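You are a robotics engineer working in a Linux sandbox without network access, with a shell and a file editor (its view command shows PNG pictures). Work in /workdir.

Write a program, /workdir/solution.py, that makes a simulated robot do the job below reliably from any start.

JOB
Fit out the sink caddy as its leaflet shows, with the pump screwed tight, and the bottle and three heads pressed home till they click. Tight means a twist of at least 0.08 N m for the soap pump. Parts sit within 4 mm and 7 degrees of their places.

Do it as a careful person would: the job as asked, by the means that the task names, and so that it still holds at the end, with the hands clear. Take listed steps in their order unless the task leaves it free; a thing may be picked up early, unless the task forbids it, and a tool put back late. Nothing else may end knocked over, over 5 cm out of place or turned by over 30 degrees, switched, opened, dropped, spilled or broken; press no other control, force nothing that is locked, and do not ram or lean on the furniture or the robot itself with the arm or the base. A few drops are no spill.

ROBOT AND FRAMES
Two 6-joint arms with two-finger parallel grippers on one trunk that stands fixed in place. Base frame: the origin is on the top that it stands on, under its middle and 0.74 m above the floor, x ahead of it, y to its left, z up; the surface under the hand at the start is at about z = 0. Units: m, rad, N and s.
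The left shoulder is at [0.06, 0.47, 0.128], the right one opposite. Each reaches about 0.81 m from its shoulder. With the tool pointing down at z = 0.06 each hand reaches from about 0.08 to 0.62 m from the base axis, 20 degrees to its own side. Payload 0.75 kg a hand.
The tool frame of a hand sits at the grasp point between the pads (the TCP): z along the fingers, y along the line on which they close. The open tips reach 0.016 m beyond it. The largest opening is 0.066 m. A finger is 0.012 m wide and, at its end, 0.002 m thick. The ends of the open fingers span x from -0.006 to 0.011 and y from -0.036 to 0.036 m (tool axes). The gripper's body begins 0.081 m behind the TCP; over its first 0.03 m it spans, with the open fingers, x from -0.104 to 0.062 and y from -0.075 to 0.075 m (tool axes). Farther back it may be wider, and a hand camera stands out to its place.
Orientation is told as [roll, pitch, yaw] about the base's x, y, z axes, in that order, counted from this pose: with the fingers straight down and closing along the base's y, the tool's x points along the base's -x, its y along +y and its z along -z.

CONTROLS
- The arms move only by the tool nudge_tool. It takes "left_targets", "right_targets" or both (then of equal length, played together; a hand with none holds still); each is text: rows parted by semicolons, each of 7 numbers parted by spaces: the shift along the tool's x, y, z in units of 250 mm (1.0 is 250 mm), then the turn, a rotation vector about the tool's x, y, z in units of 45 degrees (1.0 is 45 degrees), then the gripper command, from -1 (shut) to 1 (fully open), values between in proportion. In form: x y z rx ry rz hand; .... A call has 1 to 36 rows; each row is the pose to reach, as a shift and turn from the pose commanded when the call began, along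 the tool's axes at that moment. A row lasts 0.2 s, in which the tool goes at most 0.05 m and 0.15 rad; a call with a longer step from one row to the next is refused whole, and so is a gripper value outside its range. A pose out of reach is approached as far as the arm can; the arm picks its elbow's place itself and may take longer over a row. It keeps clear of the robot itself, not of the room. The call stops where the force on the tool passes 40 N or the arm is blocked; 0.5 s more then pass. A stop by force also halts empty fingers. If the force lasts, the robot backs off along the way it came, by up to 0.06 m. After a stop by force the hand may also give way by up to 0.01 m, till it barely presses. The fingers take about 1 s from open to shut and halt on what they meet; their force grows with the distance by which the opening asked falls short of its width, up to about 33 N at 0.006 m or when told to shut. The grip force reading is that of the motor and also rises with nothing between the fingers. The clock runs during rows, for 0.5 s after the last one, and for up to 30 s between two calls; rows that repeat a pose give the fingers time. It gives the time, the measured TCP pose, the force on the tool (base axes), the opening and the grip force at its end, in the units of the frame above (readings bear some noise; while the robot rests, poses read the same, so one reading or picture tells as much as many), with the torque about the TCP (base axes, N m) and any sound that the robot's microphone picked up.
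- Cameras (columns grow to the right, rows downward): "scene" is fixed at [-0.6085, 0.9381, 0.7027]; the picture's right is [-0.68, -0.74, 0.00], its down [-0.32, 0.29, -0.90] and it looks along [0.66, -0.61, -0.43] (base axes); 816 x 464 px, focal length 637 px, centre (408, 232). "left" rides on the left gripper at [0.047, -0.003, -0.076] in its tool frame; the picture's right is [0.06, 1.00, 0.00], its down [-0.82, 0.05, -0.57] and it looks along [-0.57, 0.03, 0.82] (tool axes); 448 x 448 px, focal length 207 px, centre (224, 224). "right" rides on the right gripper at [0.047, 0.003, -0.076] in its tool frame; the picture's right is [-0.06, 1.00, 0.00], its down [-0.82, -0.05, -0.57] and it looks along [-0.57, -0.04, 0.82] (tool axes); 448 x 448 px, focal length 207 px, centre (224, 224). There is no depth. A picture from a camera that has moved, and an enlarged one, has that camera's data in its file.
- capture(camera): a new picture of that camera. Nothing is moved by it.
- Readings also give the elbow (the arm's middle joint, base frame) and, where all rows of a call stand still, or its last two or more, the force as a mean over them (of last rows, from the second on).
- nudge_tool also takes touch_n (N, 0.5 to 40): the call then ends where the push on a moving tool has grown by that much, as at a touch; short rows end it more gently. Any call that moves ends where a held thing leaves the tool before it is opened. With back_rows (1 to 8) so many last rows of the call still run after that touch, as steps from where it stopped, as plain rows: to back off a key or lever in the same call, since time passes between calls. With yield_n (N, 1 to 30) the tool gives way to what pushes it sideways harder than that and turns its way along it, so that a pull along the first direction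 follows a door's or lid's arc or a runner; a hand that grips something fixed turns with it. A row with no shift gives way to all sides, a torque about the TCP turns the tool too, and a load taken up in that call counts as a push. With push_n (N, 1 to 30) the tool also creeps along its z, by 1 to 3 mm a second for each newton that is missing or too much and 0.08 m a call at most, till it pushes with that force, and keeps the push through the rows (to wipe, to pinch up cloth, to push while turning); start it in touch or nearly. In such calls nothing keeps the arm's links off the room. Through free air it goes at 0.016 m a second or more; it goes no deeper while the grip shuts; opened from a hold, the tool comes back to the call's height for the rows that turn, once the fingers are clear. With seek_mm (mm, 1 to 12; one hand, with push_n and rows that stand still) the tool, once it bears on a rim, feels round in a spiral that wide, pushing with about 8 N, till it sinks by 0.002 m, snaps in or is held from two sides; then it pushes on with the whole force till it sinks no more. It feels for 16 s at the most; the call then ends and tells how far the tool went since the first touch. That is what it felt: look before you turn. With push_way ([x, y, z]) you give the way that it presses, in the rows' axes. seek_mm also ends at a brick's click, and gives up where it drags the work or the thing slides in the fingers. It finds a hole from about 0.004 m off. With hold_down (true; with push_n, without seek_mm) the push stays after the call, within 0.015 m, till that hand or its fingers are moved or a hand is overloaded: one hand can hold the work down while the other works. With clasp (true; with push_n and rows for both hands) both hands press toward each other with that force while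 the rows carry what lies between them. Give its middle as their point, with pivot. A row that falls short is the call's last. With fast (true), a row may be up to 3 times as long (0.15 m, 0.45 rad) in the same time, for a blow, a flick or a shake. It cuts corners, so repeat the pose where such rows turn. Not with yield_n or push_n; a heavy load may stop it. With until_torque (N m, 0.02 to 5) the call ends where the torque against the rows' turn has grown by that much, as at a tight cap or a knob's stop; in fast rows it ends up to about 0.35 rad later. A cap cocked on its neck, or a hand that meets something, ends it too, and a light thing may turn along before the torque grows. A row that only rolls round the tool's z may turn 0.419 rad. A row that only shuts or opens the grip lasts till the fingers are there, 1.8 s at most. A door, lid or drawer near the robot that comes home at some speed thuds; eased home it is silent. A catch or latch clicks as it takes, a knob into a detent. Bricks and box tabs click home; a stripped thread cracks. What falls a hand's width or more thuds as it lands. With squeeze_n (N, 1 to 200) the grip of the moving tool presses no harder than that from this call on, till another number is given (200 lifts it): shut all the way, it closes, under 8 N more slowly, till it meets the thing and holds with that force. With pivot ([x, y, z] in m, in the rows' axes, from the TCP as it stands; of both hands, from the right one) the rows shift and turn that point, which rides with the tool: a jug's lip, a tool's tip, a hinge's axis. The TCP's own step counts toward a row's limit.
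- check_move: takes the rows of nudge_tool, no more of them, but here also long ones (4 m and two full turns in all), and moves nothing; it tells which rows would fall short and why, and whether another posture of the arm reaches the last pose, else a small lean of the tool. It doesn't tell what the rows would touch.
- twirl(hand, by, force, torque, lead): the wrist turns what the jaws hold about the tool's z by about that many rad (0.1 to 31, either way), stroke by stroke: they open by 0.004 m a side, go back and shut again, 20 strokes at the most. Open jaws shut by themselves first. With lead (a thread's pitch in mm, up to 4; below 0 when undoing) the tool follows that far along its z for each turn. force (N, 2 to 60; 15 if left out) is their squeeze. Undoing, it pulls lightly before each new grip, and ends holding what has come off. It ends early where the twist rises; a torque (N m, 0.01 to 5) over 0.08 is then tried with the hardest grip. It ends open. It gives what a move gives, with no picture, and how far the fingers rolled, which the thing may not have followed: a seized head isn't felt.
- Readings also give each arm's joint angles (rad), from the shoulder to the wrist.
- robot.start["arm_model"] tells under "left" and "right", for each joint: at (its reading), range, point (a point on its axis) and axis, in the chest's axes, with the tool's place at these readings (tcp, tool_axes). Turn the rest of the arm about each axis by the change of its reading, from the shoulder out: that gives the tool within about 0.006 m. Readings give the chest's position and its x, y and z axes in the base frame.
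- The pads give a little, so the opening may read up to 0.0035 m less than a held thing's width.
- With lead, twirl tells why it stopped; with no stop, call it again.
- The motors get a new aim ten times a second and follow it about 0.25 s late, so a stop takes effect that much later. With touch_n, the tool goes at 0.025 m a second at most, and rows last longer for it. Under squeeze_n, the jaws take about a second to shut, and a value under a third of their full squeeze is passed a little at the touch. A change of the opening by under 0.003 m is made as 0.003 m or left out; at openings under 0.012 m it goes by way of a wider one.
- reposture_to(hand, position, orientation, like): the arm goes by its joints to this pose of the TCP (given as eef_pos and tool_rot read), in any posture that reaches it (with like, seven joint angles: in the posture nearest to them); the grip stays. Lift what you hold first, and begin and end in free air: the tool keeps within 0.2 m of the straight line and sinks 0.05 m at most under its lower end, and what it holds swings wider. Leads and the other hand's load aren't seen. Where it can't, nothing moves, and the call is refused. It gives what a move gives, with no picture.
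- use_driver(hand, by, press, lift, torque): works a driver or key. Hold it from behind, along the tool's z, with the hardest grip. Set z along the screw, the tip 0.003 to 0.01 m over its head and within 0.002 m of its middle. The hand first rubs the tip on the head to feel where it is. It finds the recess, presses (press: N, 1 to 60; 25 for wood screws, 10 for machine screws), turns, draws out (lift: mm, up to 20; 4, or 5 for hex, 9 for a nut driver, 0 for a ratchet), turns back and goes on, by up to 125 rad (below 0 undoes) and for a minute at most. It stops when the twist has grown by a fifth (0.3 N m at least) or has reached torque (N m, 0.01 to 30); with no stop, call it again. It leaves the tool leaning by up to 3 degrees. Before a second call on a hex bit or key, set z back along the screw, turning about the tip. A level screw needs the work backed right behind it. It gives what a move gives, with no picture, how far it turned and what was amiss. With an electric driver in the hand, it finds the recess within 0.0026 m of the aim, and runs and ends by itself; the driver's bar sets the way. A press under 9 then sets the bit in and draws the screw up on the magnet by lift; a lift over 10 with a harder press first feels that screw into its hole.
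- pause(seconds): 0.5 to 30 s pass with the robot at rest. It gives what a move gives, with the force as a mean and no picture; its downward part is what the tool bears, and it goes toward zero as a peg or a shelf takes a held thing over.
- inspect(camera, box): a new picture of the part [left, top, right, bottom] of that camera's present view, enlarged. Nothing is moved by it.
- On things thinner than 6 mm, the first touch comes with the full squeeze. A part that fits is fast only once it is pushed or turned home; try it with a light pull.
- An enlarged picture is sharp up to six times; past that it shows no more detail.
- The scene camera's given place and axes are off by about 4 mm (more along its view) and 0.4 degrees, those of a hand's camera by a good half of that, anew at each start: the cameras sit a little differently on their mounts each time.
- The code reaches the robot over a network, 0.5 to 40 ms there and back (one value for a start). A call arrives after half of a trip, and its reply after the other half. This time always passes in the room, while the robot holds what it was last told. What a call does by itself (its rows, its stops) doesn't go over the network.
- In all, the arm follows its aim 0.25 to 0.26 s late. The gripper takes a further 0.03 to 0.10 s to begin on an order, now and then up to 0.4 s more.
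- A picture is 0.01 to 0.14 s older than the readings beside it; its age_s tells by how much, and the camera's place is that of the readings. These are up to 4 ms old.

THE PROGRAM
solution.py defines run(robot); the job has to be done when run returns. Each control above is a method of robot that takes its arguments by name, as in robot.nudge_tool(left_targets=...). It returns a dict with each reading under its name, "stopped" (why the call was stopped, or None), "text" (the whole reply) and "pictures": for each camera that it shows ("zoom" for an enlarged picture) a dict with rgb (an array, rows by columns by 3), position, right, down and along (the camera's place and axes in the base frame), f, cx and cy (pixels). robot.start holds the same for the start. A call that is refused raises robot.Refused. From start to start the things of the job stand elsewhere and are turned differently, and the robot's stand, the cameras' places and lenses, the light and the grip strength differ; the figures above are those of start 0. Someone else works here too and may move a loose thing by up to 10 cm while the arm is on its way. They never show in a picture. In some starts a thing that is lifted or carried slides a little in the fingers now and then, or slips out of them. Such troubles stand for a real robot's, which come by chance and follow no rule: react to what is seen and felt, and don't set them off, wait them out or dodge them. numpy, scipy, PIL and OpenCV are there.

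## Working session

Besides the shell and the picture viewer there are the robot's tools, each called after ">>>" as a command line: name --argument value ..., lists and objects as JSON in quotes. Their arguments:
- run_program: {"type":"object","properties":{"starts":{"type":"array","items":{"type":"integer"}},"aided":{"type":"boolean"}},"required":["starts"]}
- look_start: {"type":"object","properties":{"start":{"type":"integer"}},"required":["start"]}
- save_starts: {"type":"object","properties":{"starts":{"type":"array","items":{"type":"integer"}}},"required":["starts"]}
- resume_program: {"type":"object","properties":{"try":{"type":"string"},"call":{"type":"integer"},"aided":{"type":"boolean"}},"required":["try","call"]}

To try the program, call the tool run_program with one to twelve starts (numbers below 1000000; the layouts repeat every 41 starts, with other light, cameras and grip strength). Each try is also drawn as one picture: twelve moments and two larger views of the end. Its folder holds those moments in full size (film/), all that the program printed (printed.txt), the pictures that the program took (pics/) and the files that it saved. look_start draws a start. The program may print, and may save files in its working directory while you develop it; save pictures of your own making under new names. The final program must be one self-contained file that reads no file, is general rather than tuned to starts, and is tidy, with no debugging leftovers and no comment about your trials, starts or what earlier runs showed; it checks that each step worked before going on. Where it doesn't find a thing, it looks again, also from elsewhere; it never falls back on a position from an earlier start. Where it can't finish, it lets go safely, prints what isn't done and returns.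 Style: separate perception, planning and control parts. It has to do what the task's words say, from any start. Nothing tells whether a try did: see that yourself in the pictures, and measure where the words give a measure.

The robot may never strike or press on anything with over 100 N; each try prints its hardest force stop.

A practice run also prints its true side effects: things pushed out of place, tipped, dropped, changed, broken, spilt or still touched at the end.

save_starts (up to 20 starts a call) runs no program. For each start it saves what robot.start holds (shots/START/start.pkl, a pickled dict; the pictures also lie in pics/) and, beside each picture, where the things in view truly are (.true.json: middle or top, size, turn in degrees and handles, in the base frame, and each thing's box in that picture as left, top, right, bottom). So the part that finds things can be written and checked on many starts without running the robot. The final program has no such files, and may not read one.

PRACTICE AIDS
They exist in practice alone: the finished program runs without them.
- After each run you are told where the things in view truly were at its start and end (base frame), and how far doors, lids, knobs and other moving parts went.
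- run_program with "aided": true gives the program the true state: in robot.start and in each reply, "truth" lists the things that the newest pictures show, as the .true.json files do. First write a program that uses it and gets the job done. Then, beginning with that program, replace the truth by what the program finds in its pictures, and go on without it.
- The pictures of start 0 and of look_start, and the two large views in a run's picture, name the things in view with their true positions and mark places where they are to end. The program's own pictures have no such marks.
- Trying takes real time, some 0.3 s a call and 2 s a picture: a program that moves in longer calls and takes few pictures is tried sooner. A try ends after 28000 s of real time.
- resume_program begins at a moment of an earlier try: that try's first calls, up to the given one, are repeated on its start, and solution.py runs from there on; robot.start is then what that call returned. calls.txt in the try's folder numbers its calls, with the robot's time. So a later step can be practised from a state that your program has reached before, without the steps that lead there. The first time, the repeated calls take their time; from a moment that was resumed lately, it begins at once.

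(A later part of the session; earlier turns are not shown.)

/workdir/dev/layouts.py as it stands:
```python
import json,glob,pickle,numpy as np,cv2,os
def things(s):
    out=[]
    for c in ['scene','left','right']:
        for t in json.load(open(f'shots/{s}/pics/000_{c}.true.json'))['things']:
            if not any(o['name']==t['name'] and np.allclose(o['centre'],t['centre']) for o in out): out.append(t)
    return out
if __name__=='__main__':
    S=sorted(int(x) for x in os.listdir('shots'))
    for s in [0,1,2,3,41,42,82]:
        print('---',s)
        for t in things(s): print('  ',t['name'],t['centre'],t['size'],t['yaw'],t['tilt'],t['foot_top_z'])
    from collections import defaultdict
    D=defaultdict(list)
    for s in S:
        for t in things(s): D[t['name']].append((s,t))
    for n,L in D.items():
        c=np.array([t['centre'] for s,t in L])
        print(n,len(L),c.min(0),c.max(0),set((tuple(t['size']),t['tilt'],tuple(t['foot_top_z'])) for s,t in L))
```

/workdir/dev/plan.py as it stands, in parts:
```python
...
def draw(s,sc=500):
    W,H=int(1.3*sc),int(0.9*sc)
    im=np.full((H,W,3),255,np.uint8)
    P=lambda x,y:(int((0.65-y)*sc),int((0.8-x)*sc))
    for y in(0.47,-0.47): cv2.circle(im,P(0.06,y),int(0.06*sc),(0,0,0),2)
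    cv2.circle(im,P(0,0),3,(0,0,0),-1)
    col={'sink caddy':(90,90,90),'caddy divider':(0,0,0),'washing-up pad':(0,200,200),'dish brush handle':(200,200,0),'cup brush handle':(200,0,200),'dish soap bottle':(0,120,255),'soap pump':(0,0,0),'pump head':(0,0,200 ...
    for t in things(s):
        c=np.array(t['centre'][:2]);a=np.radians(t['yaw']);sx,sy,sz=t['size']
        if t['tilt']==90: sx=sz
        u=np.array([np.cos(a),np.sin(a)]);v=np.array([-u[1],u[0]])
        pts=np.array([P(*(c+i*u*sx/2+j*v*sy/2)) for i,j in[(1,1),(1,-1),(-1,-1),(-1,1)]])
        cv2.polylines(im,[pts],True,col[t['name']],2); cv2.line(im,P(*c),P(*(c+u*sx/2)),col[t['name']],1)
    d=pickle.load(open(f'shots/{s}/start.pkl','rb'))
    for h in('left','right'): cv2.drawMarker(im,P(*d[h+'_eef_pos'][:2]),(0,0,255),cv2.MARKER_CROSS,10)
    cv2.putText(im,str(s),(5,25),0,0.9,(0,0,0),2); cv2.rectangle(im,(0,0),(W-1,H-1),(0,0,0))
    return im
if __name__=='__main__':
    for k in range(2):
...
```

View /workdir/dev/plan0.png

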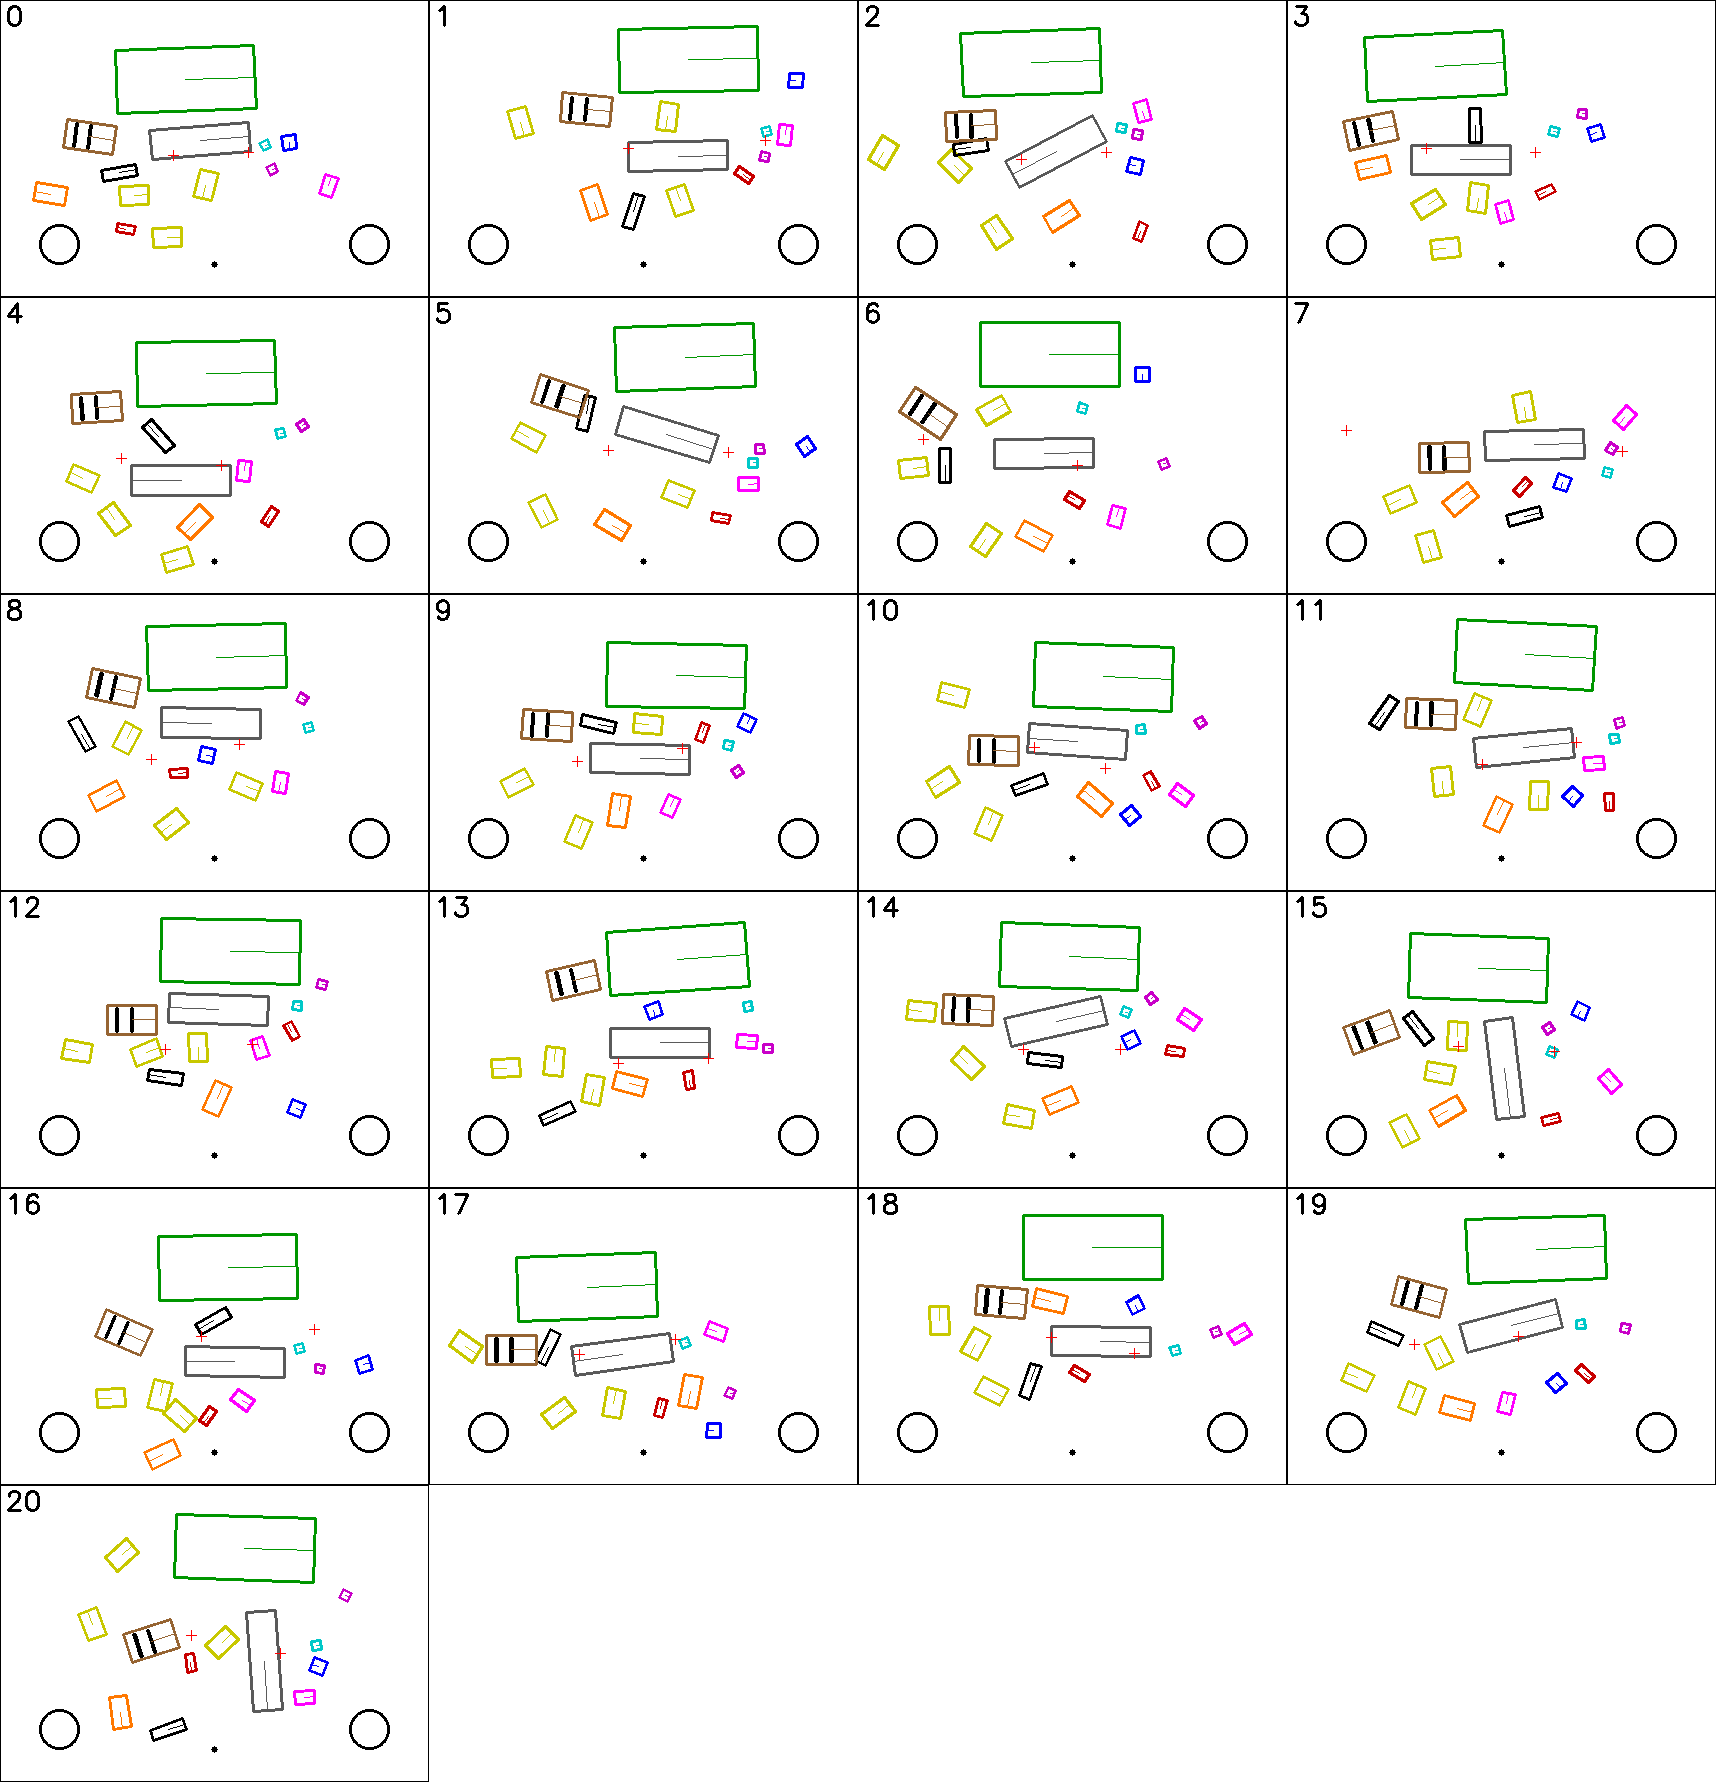

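View /workdir/dev/plan1.png

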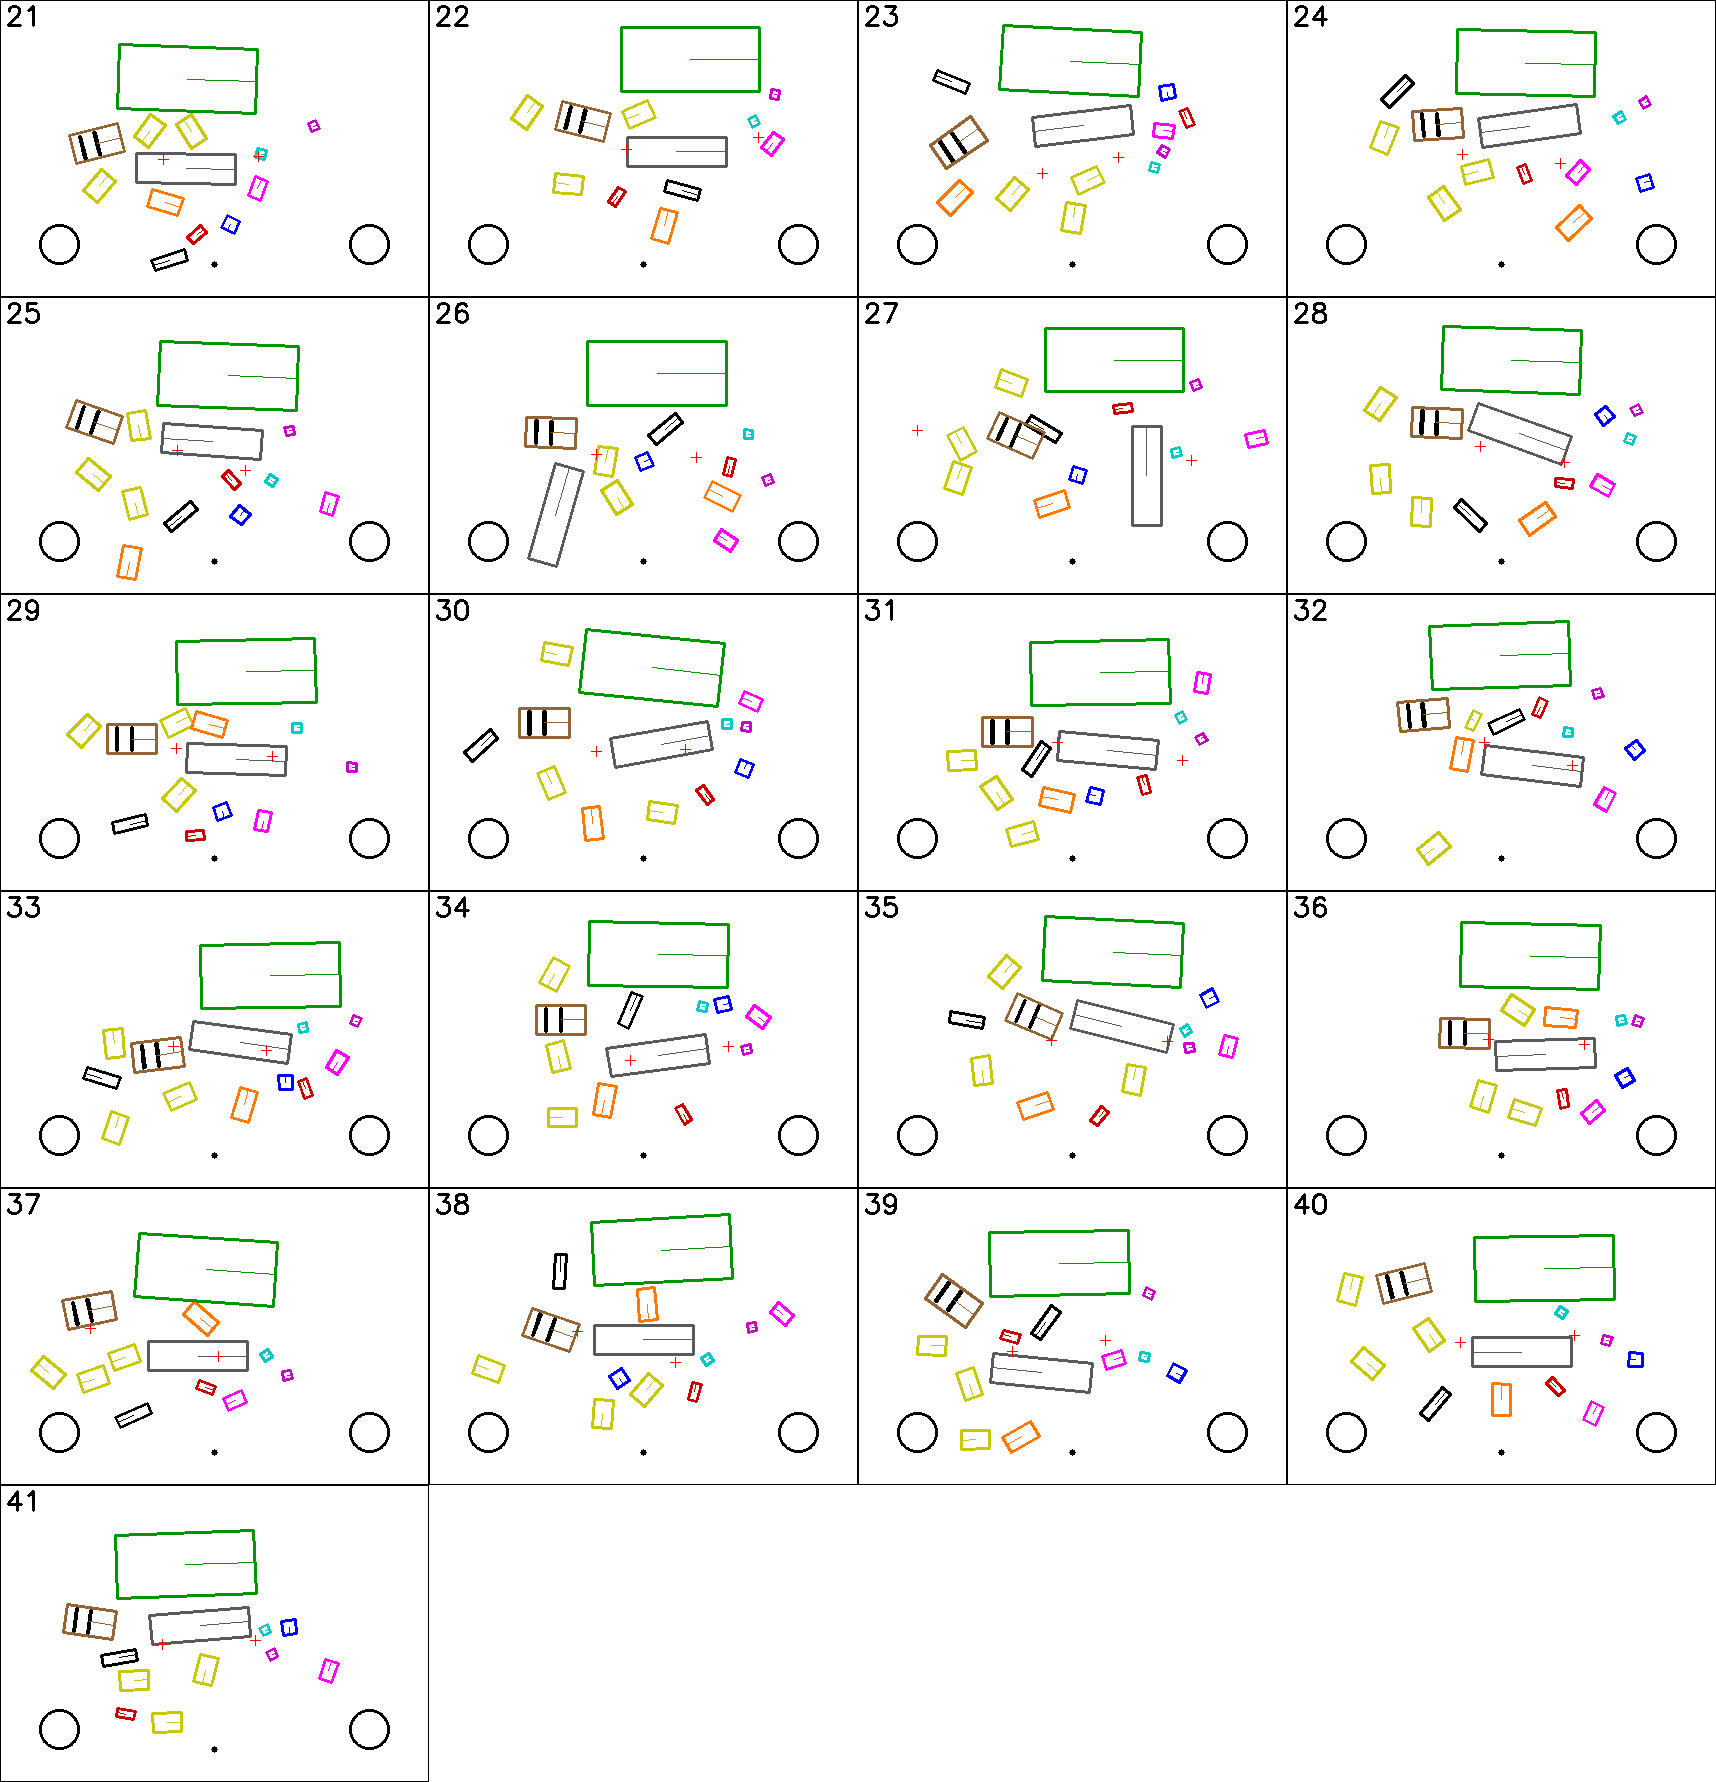

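```bash
cd /workdir; cat > solution.py <<'E'
import numpy as np
def run(robot):
    r=robot.inspect(camera='left', box=[0,200,448,448]); print(r['text']); print({k:(v if k!='rgb' else v.shape) for k,v in r['pictures']['zoom'].items()})
    # back and up tilt to look at leaflet
    rows=';'.join(f"{0.5*i/10} {0} 0 0 {0.6*i/10} 0 1" for i in range(1,11))
    r=robot.nudge_tool(left_targets=rows); print(r['text']); print(r.keys(), r['pictures'].keys())
    r=robot.capture(camera='left'); print(r['text'])
    r=robot.inspect(camera='left', box=[60,60,400,400]); print(r['text'])
    print(dir(robot))
E
```

```text
(no output)
```

>>> run_program --starts '[0]'

```text
start 0: the program ran to its end; ended at 3 s after 4 calls; force stops 0; side effects: none; picture: runs/005_start0/film.png
truly, at the start (base frame, m): sink caddy middle [0.373, 0.043, 0.021], turned -85.0 degrees; caddy divider middle [0.391, 0.422, 0.032], turned -98.0 degrees; caddy divider middle [0.385, 0.378, 0.032], turned -98.0 degrees; washing-up pad middle [0.208, 0.243, 0.013], turned -88.0 degrees; washing-up pad middle [0.08, 0.143, 0.013], turned -88.0 degrees; washing-up pad middle [0.239, 0.026, 0.013], turned 166.0 degrees; dish brush handle middle [0.36, -0.154, 0.054], turned -66.0 degrees; cup brush handle middle [0.287, -0.175, 0.064], turned -64.0 degrees; dish soap bottle middle [0.212, 0.497, 0.027], turned 81.0 degrees; soap pump middle [0.276, 0.289, 0.017], turned -80.0 degrees; pump head middle [0.106, 0.269, 0.011], turned 79.0 degrees; dish brush head middle [0.368, -0.226, 0.022], turned -173.0 degrees; cup brush head middle [0.237, -0.346, 0.02], turned -19.0 degrees; caddy leaflet middle [0.559, 0.087, 0.133], turned -88.0 degrees; packing block middle [0.385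, 0.378, 0.034], turned -98.0 degrees
truly, at the end (base frame, m): sink caddy middle [0.373, 0.043, 0.021], turned -85.0 degrees; caddy divider middle [0.391, 0.422, 0.032], turned -98.0 degrees; caddy divider middle [0.385, 0.378, 0.032], turned -98.0 degrees; washing-up pad middle [0.208, 0.243, 0.013], turned -88.0 degrees; washing-up pad middle [0.08, 0.143, 0.013], turned -88.0 degrees; washing-up pad middle [0.239, 0.026, 0.013], turned 166.0 degrees; dish brush handle middle [0.36, -0.154, 0.054], turned -66.0 degrees; cup brush handle middle [0.287, -0.175, 0.064], turned -64.0 degrees; dish soap bottle middle [0.212, 0.497, 0.027], turned 81.0 degrees; soap pump middle [0.276, 0.289, 0.017], turned -80.0 degrees; pump head middle [0.106, 0.269, 0.011], turned 79.0 degrees; dish brush head middle [0.368, -0.226, 0.022], turned -173.0 degrees; cup brush head middle [0.237, -0.346, 0.02], turned -19.0 degrees; caddy leaflet middle [0.559, 0.087, 0.133], turned -88.0 degrees; packing block middle [0.385, 0.378, 0.034], turned -98.0 degrees
1.00 times; it has an f, cx and cy of its own
{'position': array([0.2832, 0.1215, 0.2998]), 'right': array([-0.0525,  0.9986,  0.0133]), 'down': array([0.8218, 0.0356, 0.5687]), 'along': array([ 0.5675,  0.0409, -0.8224]), 'f': 206.7, 'cx': 224.0, 'cy': 224.0, 'age_s': 0.114, 'rgb': (448, 448, 3)}
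t: 2.6
left_eef_pos: [0.2097, 0.1222, 0.2208]
left_tool_rot: [0.021, 0.472, 0.009]
left_wrist_force: [1.8, -2.6, 0.9]
left_wrist_torque: [-0.05, -0.06, 0.0]
left_finger_gap: 0.066
left_finger_force: 0.0
left_joint angles: [0.97, 0.229, 0.0, 1.368, 0.386, 1.82, 1.018]
left_elbow: [0.131, 0.3659, 0.407]
right_eef_pos: [0.3364, -0.1042, 0.2237]
right_tool_rot: [-0.012, 0.009, 0.005]
right_wrist_force: [-1.5, -1.7, -0.9]
right_wrist_torque: [0.09, -0.08, 0.0]
right_finger_gap: 0.066
right_finger_force: 0.0
right_joint angles: [0.923, 0.37, 0.0, 1.077, 0.0, 1.712, 0.918]
right_elbow: [0.159, -0.3388, 0.386]
left joints allow a turn about the tool's z of: [4.014, -1.92]
chest position: [0.0002, -0.0002, 0.1279]
chest axes: [[1.0, 0.0, 0.0], [0.0, 1.0, 0.0], [0.0, 0.0, 1.0]]
dict_keys(['stopped', 'text', 't', 'left_eef_pos', 'left_tool_rot', 'left_wrist_force', 'left_wrist_torque', 'left_finger_gap', 'left_finger_force', 'left_joint angles', 'left_elbow', 'right_eef_pos', 'right_tool_rot', 'right_wrist_force', 'right_wrist_torque', 'right_finger_gap', 'right_finger_force', 'right_joint angles', 'right_elbow', "left joints allow a turn about the tool's z of", 'chest position', 'chest axes', 'pictures']) dict_keys([])
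taken
1.32 times; it has an f, cx and cy of its own
['Refused', '__class__', '__delattr__', '__dict__', '__dir__', '__doc__', '__eq__', '__firstlineno__', '__format__', '__ge__', '__getattr__', '__getattribute__', '__getstate__', '__gt__', '__hash__', '__init__', '__init_subclass__', '__le__', '__lt__', '__module__', '__ne__', '__new__', '__reduce__', '__reduce_ex__', '__repr__', '__setattr__', '__sizeof__', '__static_attributes__', '__str__', '__subclasshook__', '__weakref__', '_answer', '_n', 'start']
```

```bash
cd /workdir; ls -R runs/005_start0; cat runs/005_start0/calls.txt; head -c 1500 runs/005_start0/printed.txt
```

```text
runs/005_start0:
calls.txt
film
film.png
pics
printed.txt
solution.py

runs/005_start0/film:
00_0s.png
01_0s.png
02_0s.png
03_0s.png
04_0s.png
05_0s.png
06_3s.png
07_3s.png
08_3s.png
09_3s.png
10_3s.png
11_3s.png

runs/005_start0/pics:
000_left.json
000_left.png
000_right.json
000_right.png
000_scene.json
000_scene.png
001_zoom.json
001_zoom.png
003_left.json
003_left.png
004_zoom.json
004_zoom.png
1 0.0 s inspect
2 2.6 s nudge_tool
3 2.6 s capture
4 2.7 s inspect
1.00 times; it has an f, cx and cy of its own
{'position': array([0.2832, 0.1215, 0.2998]), 'right': array([-0.0525,  0.9986,  0.0133]), 'down': array([0.8218, 0.0356, 0.5687]), 'along': array([ 0.5675,  0.0409, -0.8224]), 'f': 206.7, 'cx': 224.0, 'cy': 224.0, 'age_s': 0.114, 'rgb': (448, 448, 3)}
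t: 2.6
left_eef_pos: [0.2097, 0.1222, 0.2208]
left_tool_rot: [0.021, 0.472, 0.009]
left_wrist_force: [1.8, -2.6, 0.9]
left_wrist_torque: [-0.05, -0.06, 0.0]
left_finger_gap: 0.066
left_finger_force: 0.0
left_joint angles: [0.97, 0.229, 0.0, 1.368, 0.386, 1.82, 1.018]
left_elbow: [0.131, 0.3659, 0.407]
right_eef_pos: [0.3364, -0.1042, 0.2237]
right_tool_rot: [-0.012, 0.009, 0.005]
right_wrist_force: [-1.5, -1.7, -0.9]
right_wrist_torque: [0.09, -0.08, 0.0]
right_finger_gap: 0.066
right_finger_force: 0.0
right_joint angles: [0.923, 0.37, 0.0, 1.077, 0.0, 1.712, 0.918]
right_elbow: [0.159, -0.3388, 0.386]
left joints allow a turn about the tool's z of: [4.014, -1.92]
chest position: [0.0002, -0.0002, 0.1279]
chest axes: [[1.0, 0.0, 0.0], [0.0, 1.0, 0.0], [0.0, 0.0, 1.0]]
dict_keys(['stopped', 'text', 't', 'left_eef_pos', 'left_tool_rot', 'left_wrist_force', 'left_wrist_torque', 'left_finger_gap', 'left_finger_force', 'left_joint angles', 'left_elbow', 'right_eef_pos', 'right_tool_rot', 'right_wrist_force', 'right_wrist_torque', 'right_finger_gap', 'right_finger_force', 'right_joint angles', 'right_elbow', "left joints allow a turn about the tool's z of", 'chest position', 'chest axes',
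```

View /workdir/runs/005_start0/film.png

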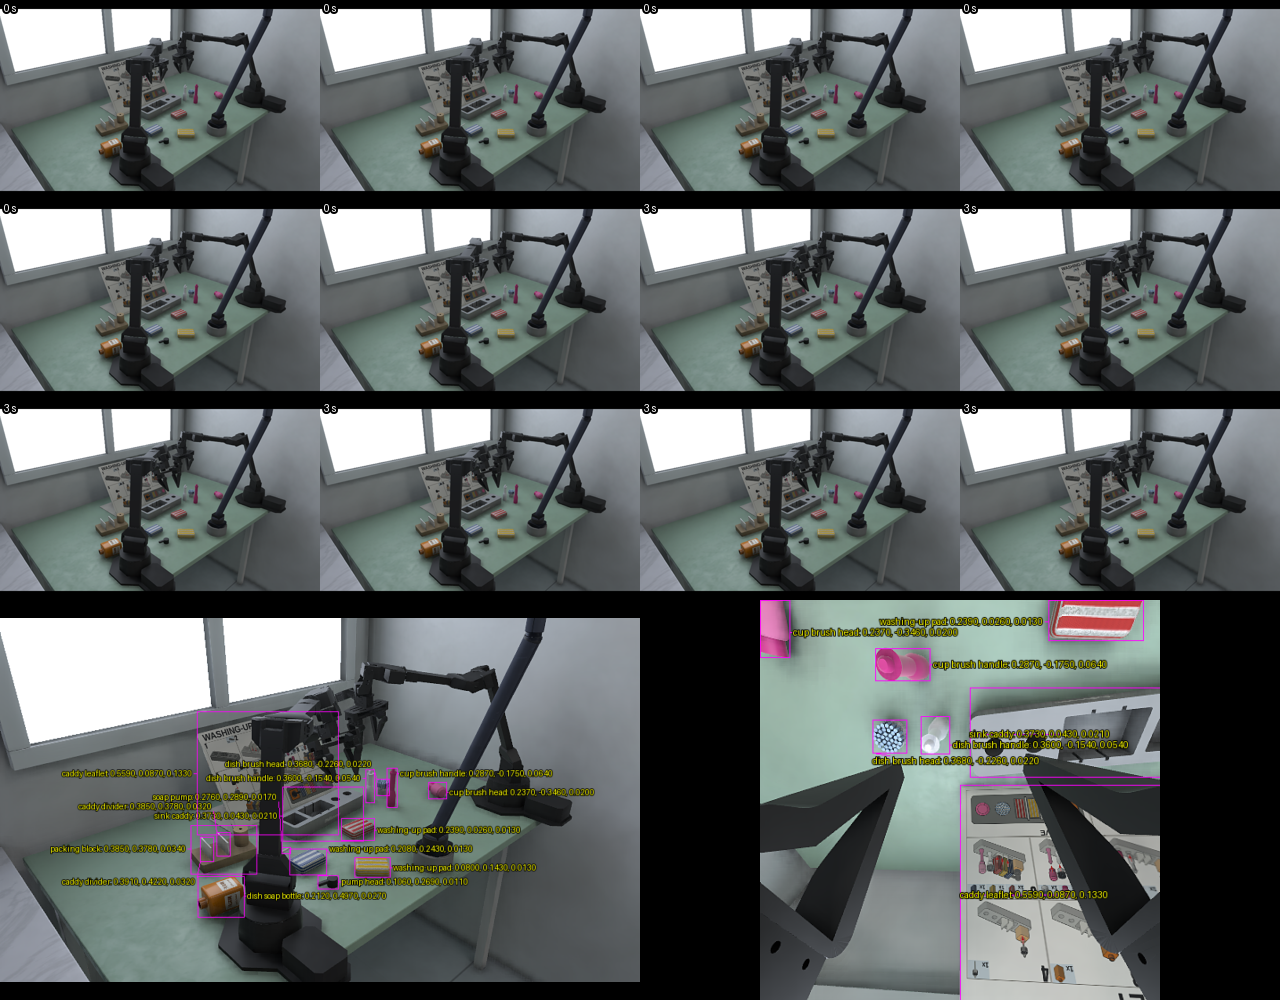

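```bash
cd /workdir; cat > dev/base0.py <<'E'
import numpy as np, pickle
from scipy.spatial.transform import Rotation as Rot
R0=np.diag([-1.,1,-1])
def rpy(r,p,y): return Rot.from_euler('xyz',[r,p,y]).as_matrix()@R0
class Arm:
    def __init__(s,robot,side):
        s.robot=robot;s.side=side;s.grip=1.0;s.upd(robot.start)
    def upd(s,r):
        s.r=r;s.p=np.array(r[s.side+'_eef_pos']);s.R=rpy(*r[s.side+'_tool_rot'])
    def go(s,p,R=None,step=0.04,grip=None,**kw):
        if grip is not None: s.grip=grip
        R=s.R if R is None else R
        d=s.R.T@(np.array(p)-s.p); w=Rot.from_matrix(s.R.T@R).as_rotvec()
        n=int(max(1,np.ceil(np.linalg.norm(d)/step),np.ceil(np.linalg.norm(w)/0.13)))
        rows=';'.join(' '.join('%.5f'%x for x in [*(d*i/n/0.25),*(w*i/n/(np.pi/4)),s.grip]) for i in range(1,n+1))
        r=s.robot.nudge_tool(**{s.side+'_targets':rows},**kw); s.upd(r); return r
E
cat dev/base0.py > solution.py; cat >> solution.py <<'E'
def run(robot):
    L=Arm(robot,'left');Rr=Arm(robot,'right')
    Rr.go([0.3,-0.35,0.25],rpy(0,0,0))
    L.go([0.33,0.09,0.25],rpy(0,-0.55,0)); print(L.r['text'])
    robot.capture(camera='left')
    robot.inspect(camera='left', box=[100,80,348,328])
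    for x in (90,180,270):
        for y in (100,190):
            robot.inspect(camera='left', box=[x,y,x+100,y+100])
E
```

```text
(no output)
```

>>> run_program --starts '[0]'

```text
start 0: the program ran to its end; ended at 4 s after 10 calls; force stops 0; side effects: none; picture: runs/006_start0/film.png
truly, at the start (base frame, m): sink caddy middle [0.373, 0.043, 0.021], turned -85.0 degrees; caddy divider middle [0.391, 0.422, 0.032], turned -98.0 degrees; caddy divider middle [0.385, 0.378, 0.032], turned -98.0 degrees; washing-up pad middle [0.208, 0.243, 0.013], turned -88.0 degrees; washing-up pad middle [0.08, 0.143, 0.013], turned -88.0 degrees; washing-up pad middle [0.239, 0.026, 0.013], turned 166.0 degrees; dish brush handle middle [0.36, -0.154, 0.054], turned -66.0 degrees; cup brush handle middle [0.287, -0.175, 0.064], turned -64.0 degrees; dish soap bottle middle [0.212, 0.497, 0.027], turned 81.0 degrees; soap pump middle [0.276, 0.289, 0.017], turned -80.0 degrees; pump head middle [0.106, 0.269, 0.011], turned 79.0 degrees; dish brush head middle [0.368, -0.226, 0.022], turned -173.0 degrees; cup brush head middle [0.237, -0.346, 0.02], turned -19.0 degrees; caddy leaflet middle [0.559, 0.087, 0.133], turned -88.0 degrees; packing block middle [0.385, 0.378, 0.034], turned -98.0 degrees
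truly, at the end (base frame, m): sink caddy middle [0.373, 0.043, 0.021], turned -85.0 degrees; caddy divider middle [0.391, 0.422, 0.032], turned -98.0 degrees; caddy divider middle [0.385, 0.378, 0.032], turned -98.0 degrees; washing-up pad middle [0.208, 0.243, 0.013], turned -88.0 degrees; washing-up pad middle [0.08, 0.143, 0.013], turned -88.0 degrees; washing-up pad middle [0.239, 0.026, 0.013], turned 166.0 degrees; dish brush handle middle [0.36, -0.154, 0.054], turned -66.0 degrees; cup brush handle middle [0.287, -0.175, 0.064], turned -64.0 degrees; dish soap bottle middle [0.212, 0.497, 0.027], turned 81.0 degrees; soap pump middle [0.276, 0.289, 0.017], turned -80.0 degrees; pump head middle [0.106, 0.269, 0.011], turned 79.0 degrees; dish brush head middle [0.368, -0.226, 0.022], turned -173.0 degrees; cup brush head middle [0.237, -0.346, 0.02], turned -19.0 degrees; caddy leaflet middle [0.559, 0.087, 0.133], turned -88.0 degrees; packing block middle [0.385, 0.378, 0.034], turned -98.0 degrees
t: 3.5
left_eef_pos: [0.3295, 0.0866, 0.2446]
left_tool_rot: [0.012, -0.536, -0.009]
left_wrist_force: [1.5, -3.9, 1.1]
left_wrist_torque: [0.07, 0.07, 0.02]
left_finger_gap: 0.066
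left_finger_force: 0.1
left_joint angles: [1.161, 0.206, 0.0, 1.34, -0.499, 1.395, 1.194]
left_elbow: [0.108, 0.3602, 0.4089]
right_eef_pos: [0.303, -0.3481, 0.2504]
right_tool_rot: [0.007, 0.001, 0.002]
right_wrist_force: [1.7, 0.6, 0.6]
right_wrist_torque: [-0.01, -0.07, 0.04]
right_finger_gap: 0.066
right_finger_force: 0.0
right_joint angles: [0.459, -0.288, 0.0, 1.799, 0.009, 1.628, 0.457]
right_elbow: [0.0348, -0.482, 0.433]
left joints allow a turn about the tool's z of: [4.189, -1.745]
chest position: [0.0002, -0.0002, 0.1279]
chest axes: [[1.0, 0.0, 0.0], [0.0, 1.0, 0.0], [0.0, 0.0, 1.0]]
```

```bash
cd /workdir; cat > dev/mont.py <<'E'
import sys,cv2,numpy as np
def mont(files,out,cols=3,rot=False,size=None,label=True):
    ims=[cv2.imread(f) if isinstance(f,str) else f for f in files]
    if rot: ims=[cv2.rotate(i,cv2.ROTATE_180) for i in ims]
    if size: ims=[cv2.resize(i,(size,int(size*i.shape[0]/i.shape[1])),interpolation=cv2.INTER_AREA if size<i.shape[1] else cv2.INTER_CUBIC) for i in ims]
    H=max(i.shape[0] for i in ims);W=max(i.shape[1] for i in ims)
    rows=(len(ims)+cols-1)//cols
    o=np.zeros((rows*H,cols*W,3),np.uint8)
    for k,i in enumerate(ims):
        i=i.copy()
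        if label and isinstance(files[k],str): cv2.putText(i,files[k].split('/')[-1][:-4],(3,14),0,0.5,(0,0,255),1)
        o[k//cols*H:k//cols*H+i.shape[0],k%cols*W:k%cols*W+i.shape[1]]=i
    cv2.imwrite(out,o)
if __name__=='__main__':
    import argparse
    a=argparse.ArgumentParser();a.add_argument('files',nargs='+');a.add_argument('-o',default='/workdir/dev/m.png');a.add_argument('-c',type=int,default=3);a.add_argument('-r',action='store_true');a.add_argument('-s',type=int)
    a=a.parse_args(); mont(a.files,a.o,a.c,a.r,a.s)
E
python3 dev/mont.py -r -c 4 runs/006_start0/pics/00[3-9]*.png runs/006_start0/pics/01*.png
```

```text
(no output)
```

View /workdir/dev/m.png

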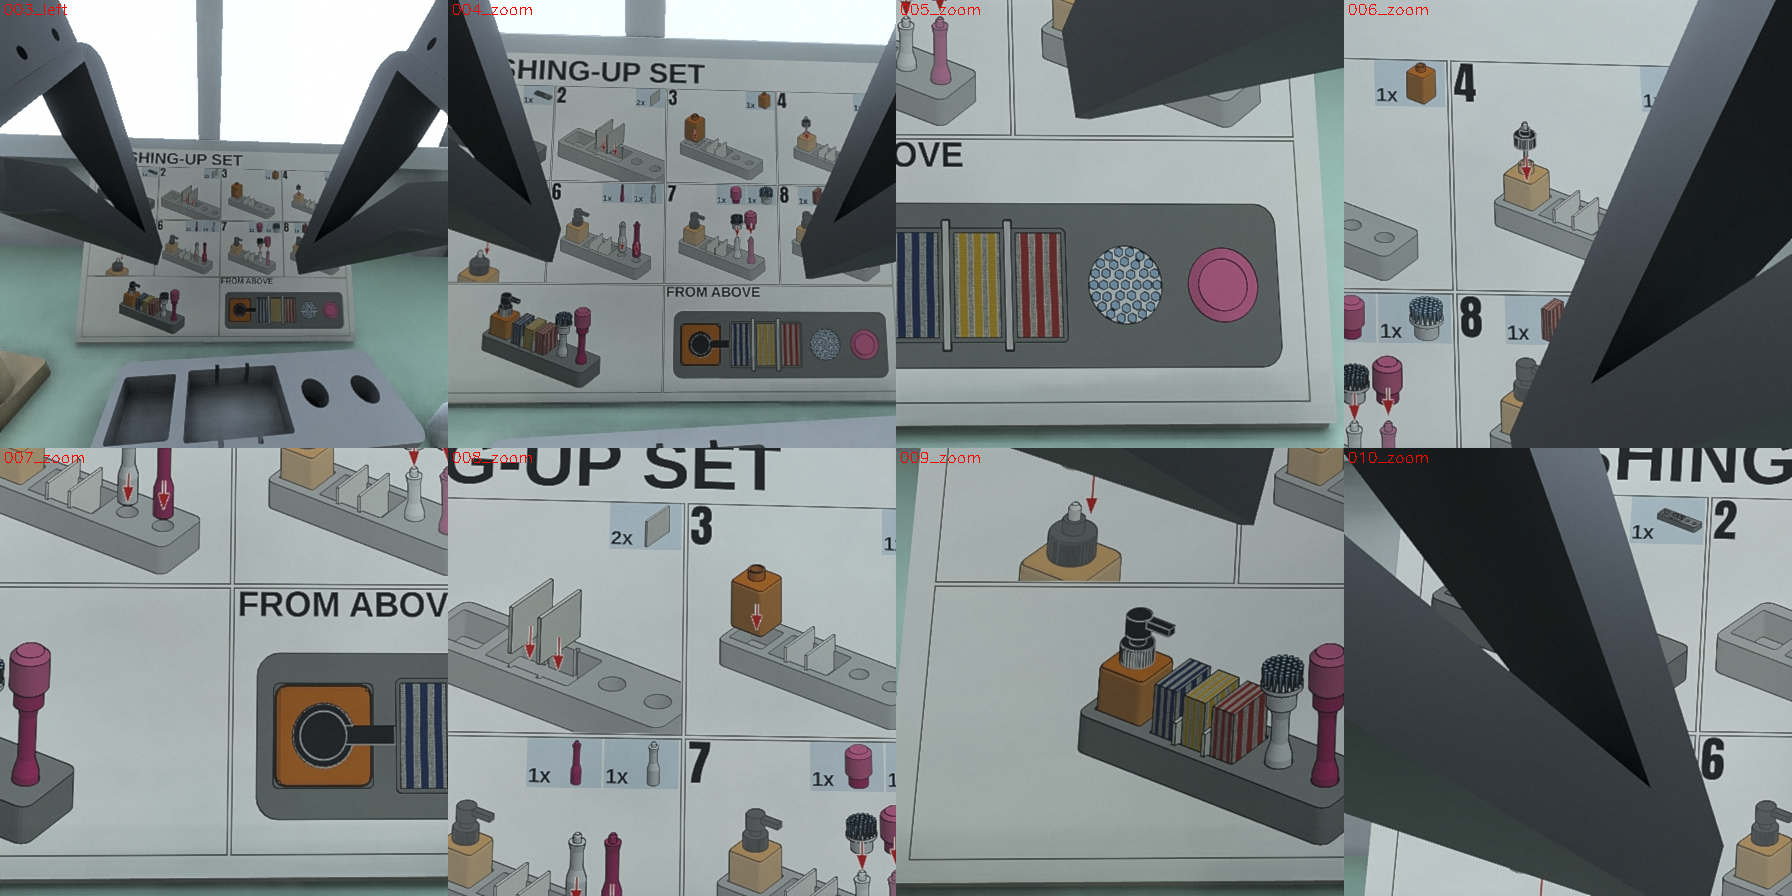

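```bash
cd /workdir; cat > dev/leaf.py <<'E'
import sys; sys.path.insert(0,'dev')
from layouts import *
from mont import mont
def proj(p,X):
    d=np.atleast_2d(X)-p['position']; z=d@p['along']
    return np.c_[p['cx']+p['f']*(d@p['right'])/z,p['cy']+p['f']*(d@p['down'])/z]
ims=[]
for s in list(range(46))+[82,83]:
    d=pickle.load(open(f'shots/{s}/start.pkl','rb'))
    T=[t for t in things(s) if t['name']=='caddy leaflet']
    if not T: continue
    t=T[0];a=np.radians(t['yaw']);u=np.array([np.cos(a),np.sin(a),0]);v=np.array([-u[1],u[0],0]);c=np.array(t['centre'])
    row=[]
    for cam in['scene','left','right']:
        p=d['pictures'][cam]
        X=[c+u*0.0-v*0.03+[0,0,-0.03],c+u*0.21-v*0.03+[0,0,-0.03],c+u*0.21-v*0.0965+[0,0,-0.133],c+u*0.0-v*0.0965+[0,0,-0.133]]
        H=cv2.getPerspectiveTransform(proj(p,np.array(X)).astype('f4'),np.array([[10,0],[140,0],[140,80],[10,80]],'f4'))
        row.append(cv2.warpPerspective(p['rgb'][...,::-1],H,(150,95),flags=cv2.INTER_CUBIC))
    im=np.hstack(row);cv2.putText(im,str(s),(3,14),0,0.5,(0,0,255),2);ims.append(im)
mont(ims,'dev/m.png',4)
E
python3 dev/leaf.py
cat dev/base0.py > solution.py; cat >> solution.py <<'E'
def run(robot):
    L=Arm(robot,'left');Rr=Arm(robot,'right')
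    t=[t for t in robot.start['truth'] if t['name']=='caddy leaflet'][0]; c=np.array(t['centre'])
    print(robot.start['truth'])
    Rr.go([0.3,-0.45,0.25],rpy(0,0,0))
    L.go([c[0]-0.24,c[1],0.30],rpy(0,-0.95,0)); print(L.r['text'])
    robot.capture(camera='left')
    for x in (100,220):
        for y in (20,130):
            robot.inspect(camera='left', box=[x,y,x+128,y+128])
E
```

```text
(no output)
```

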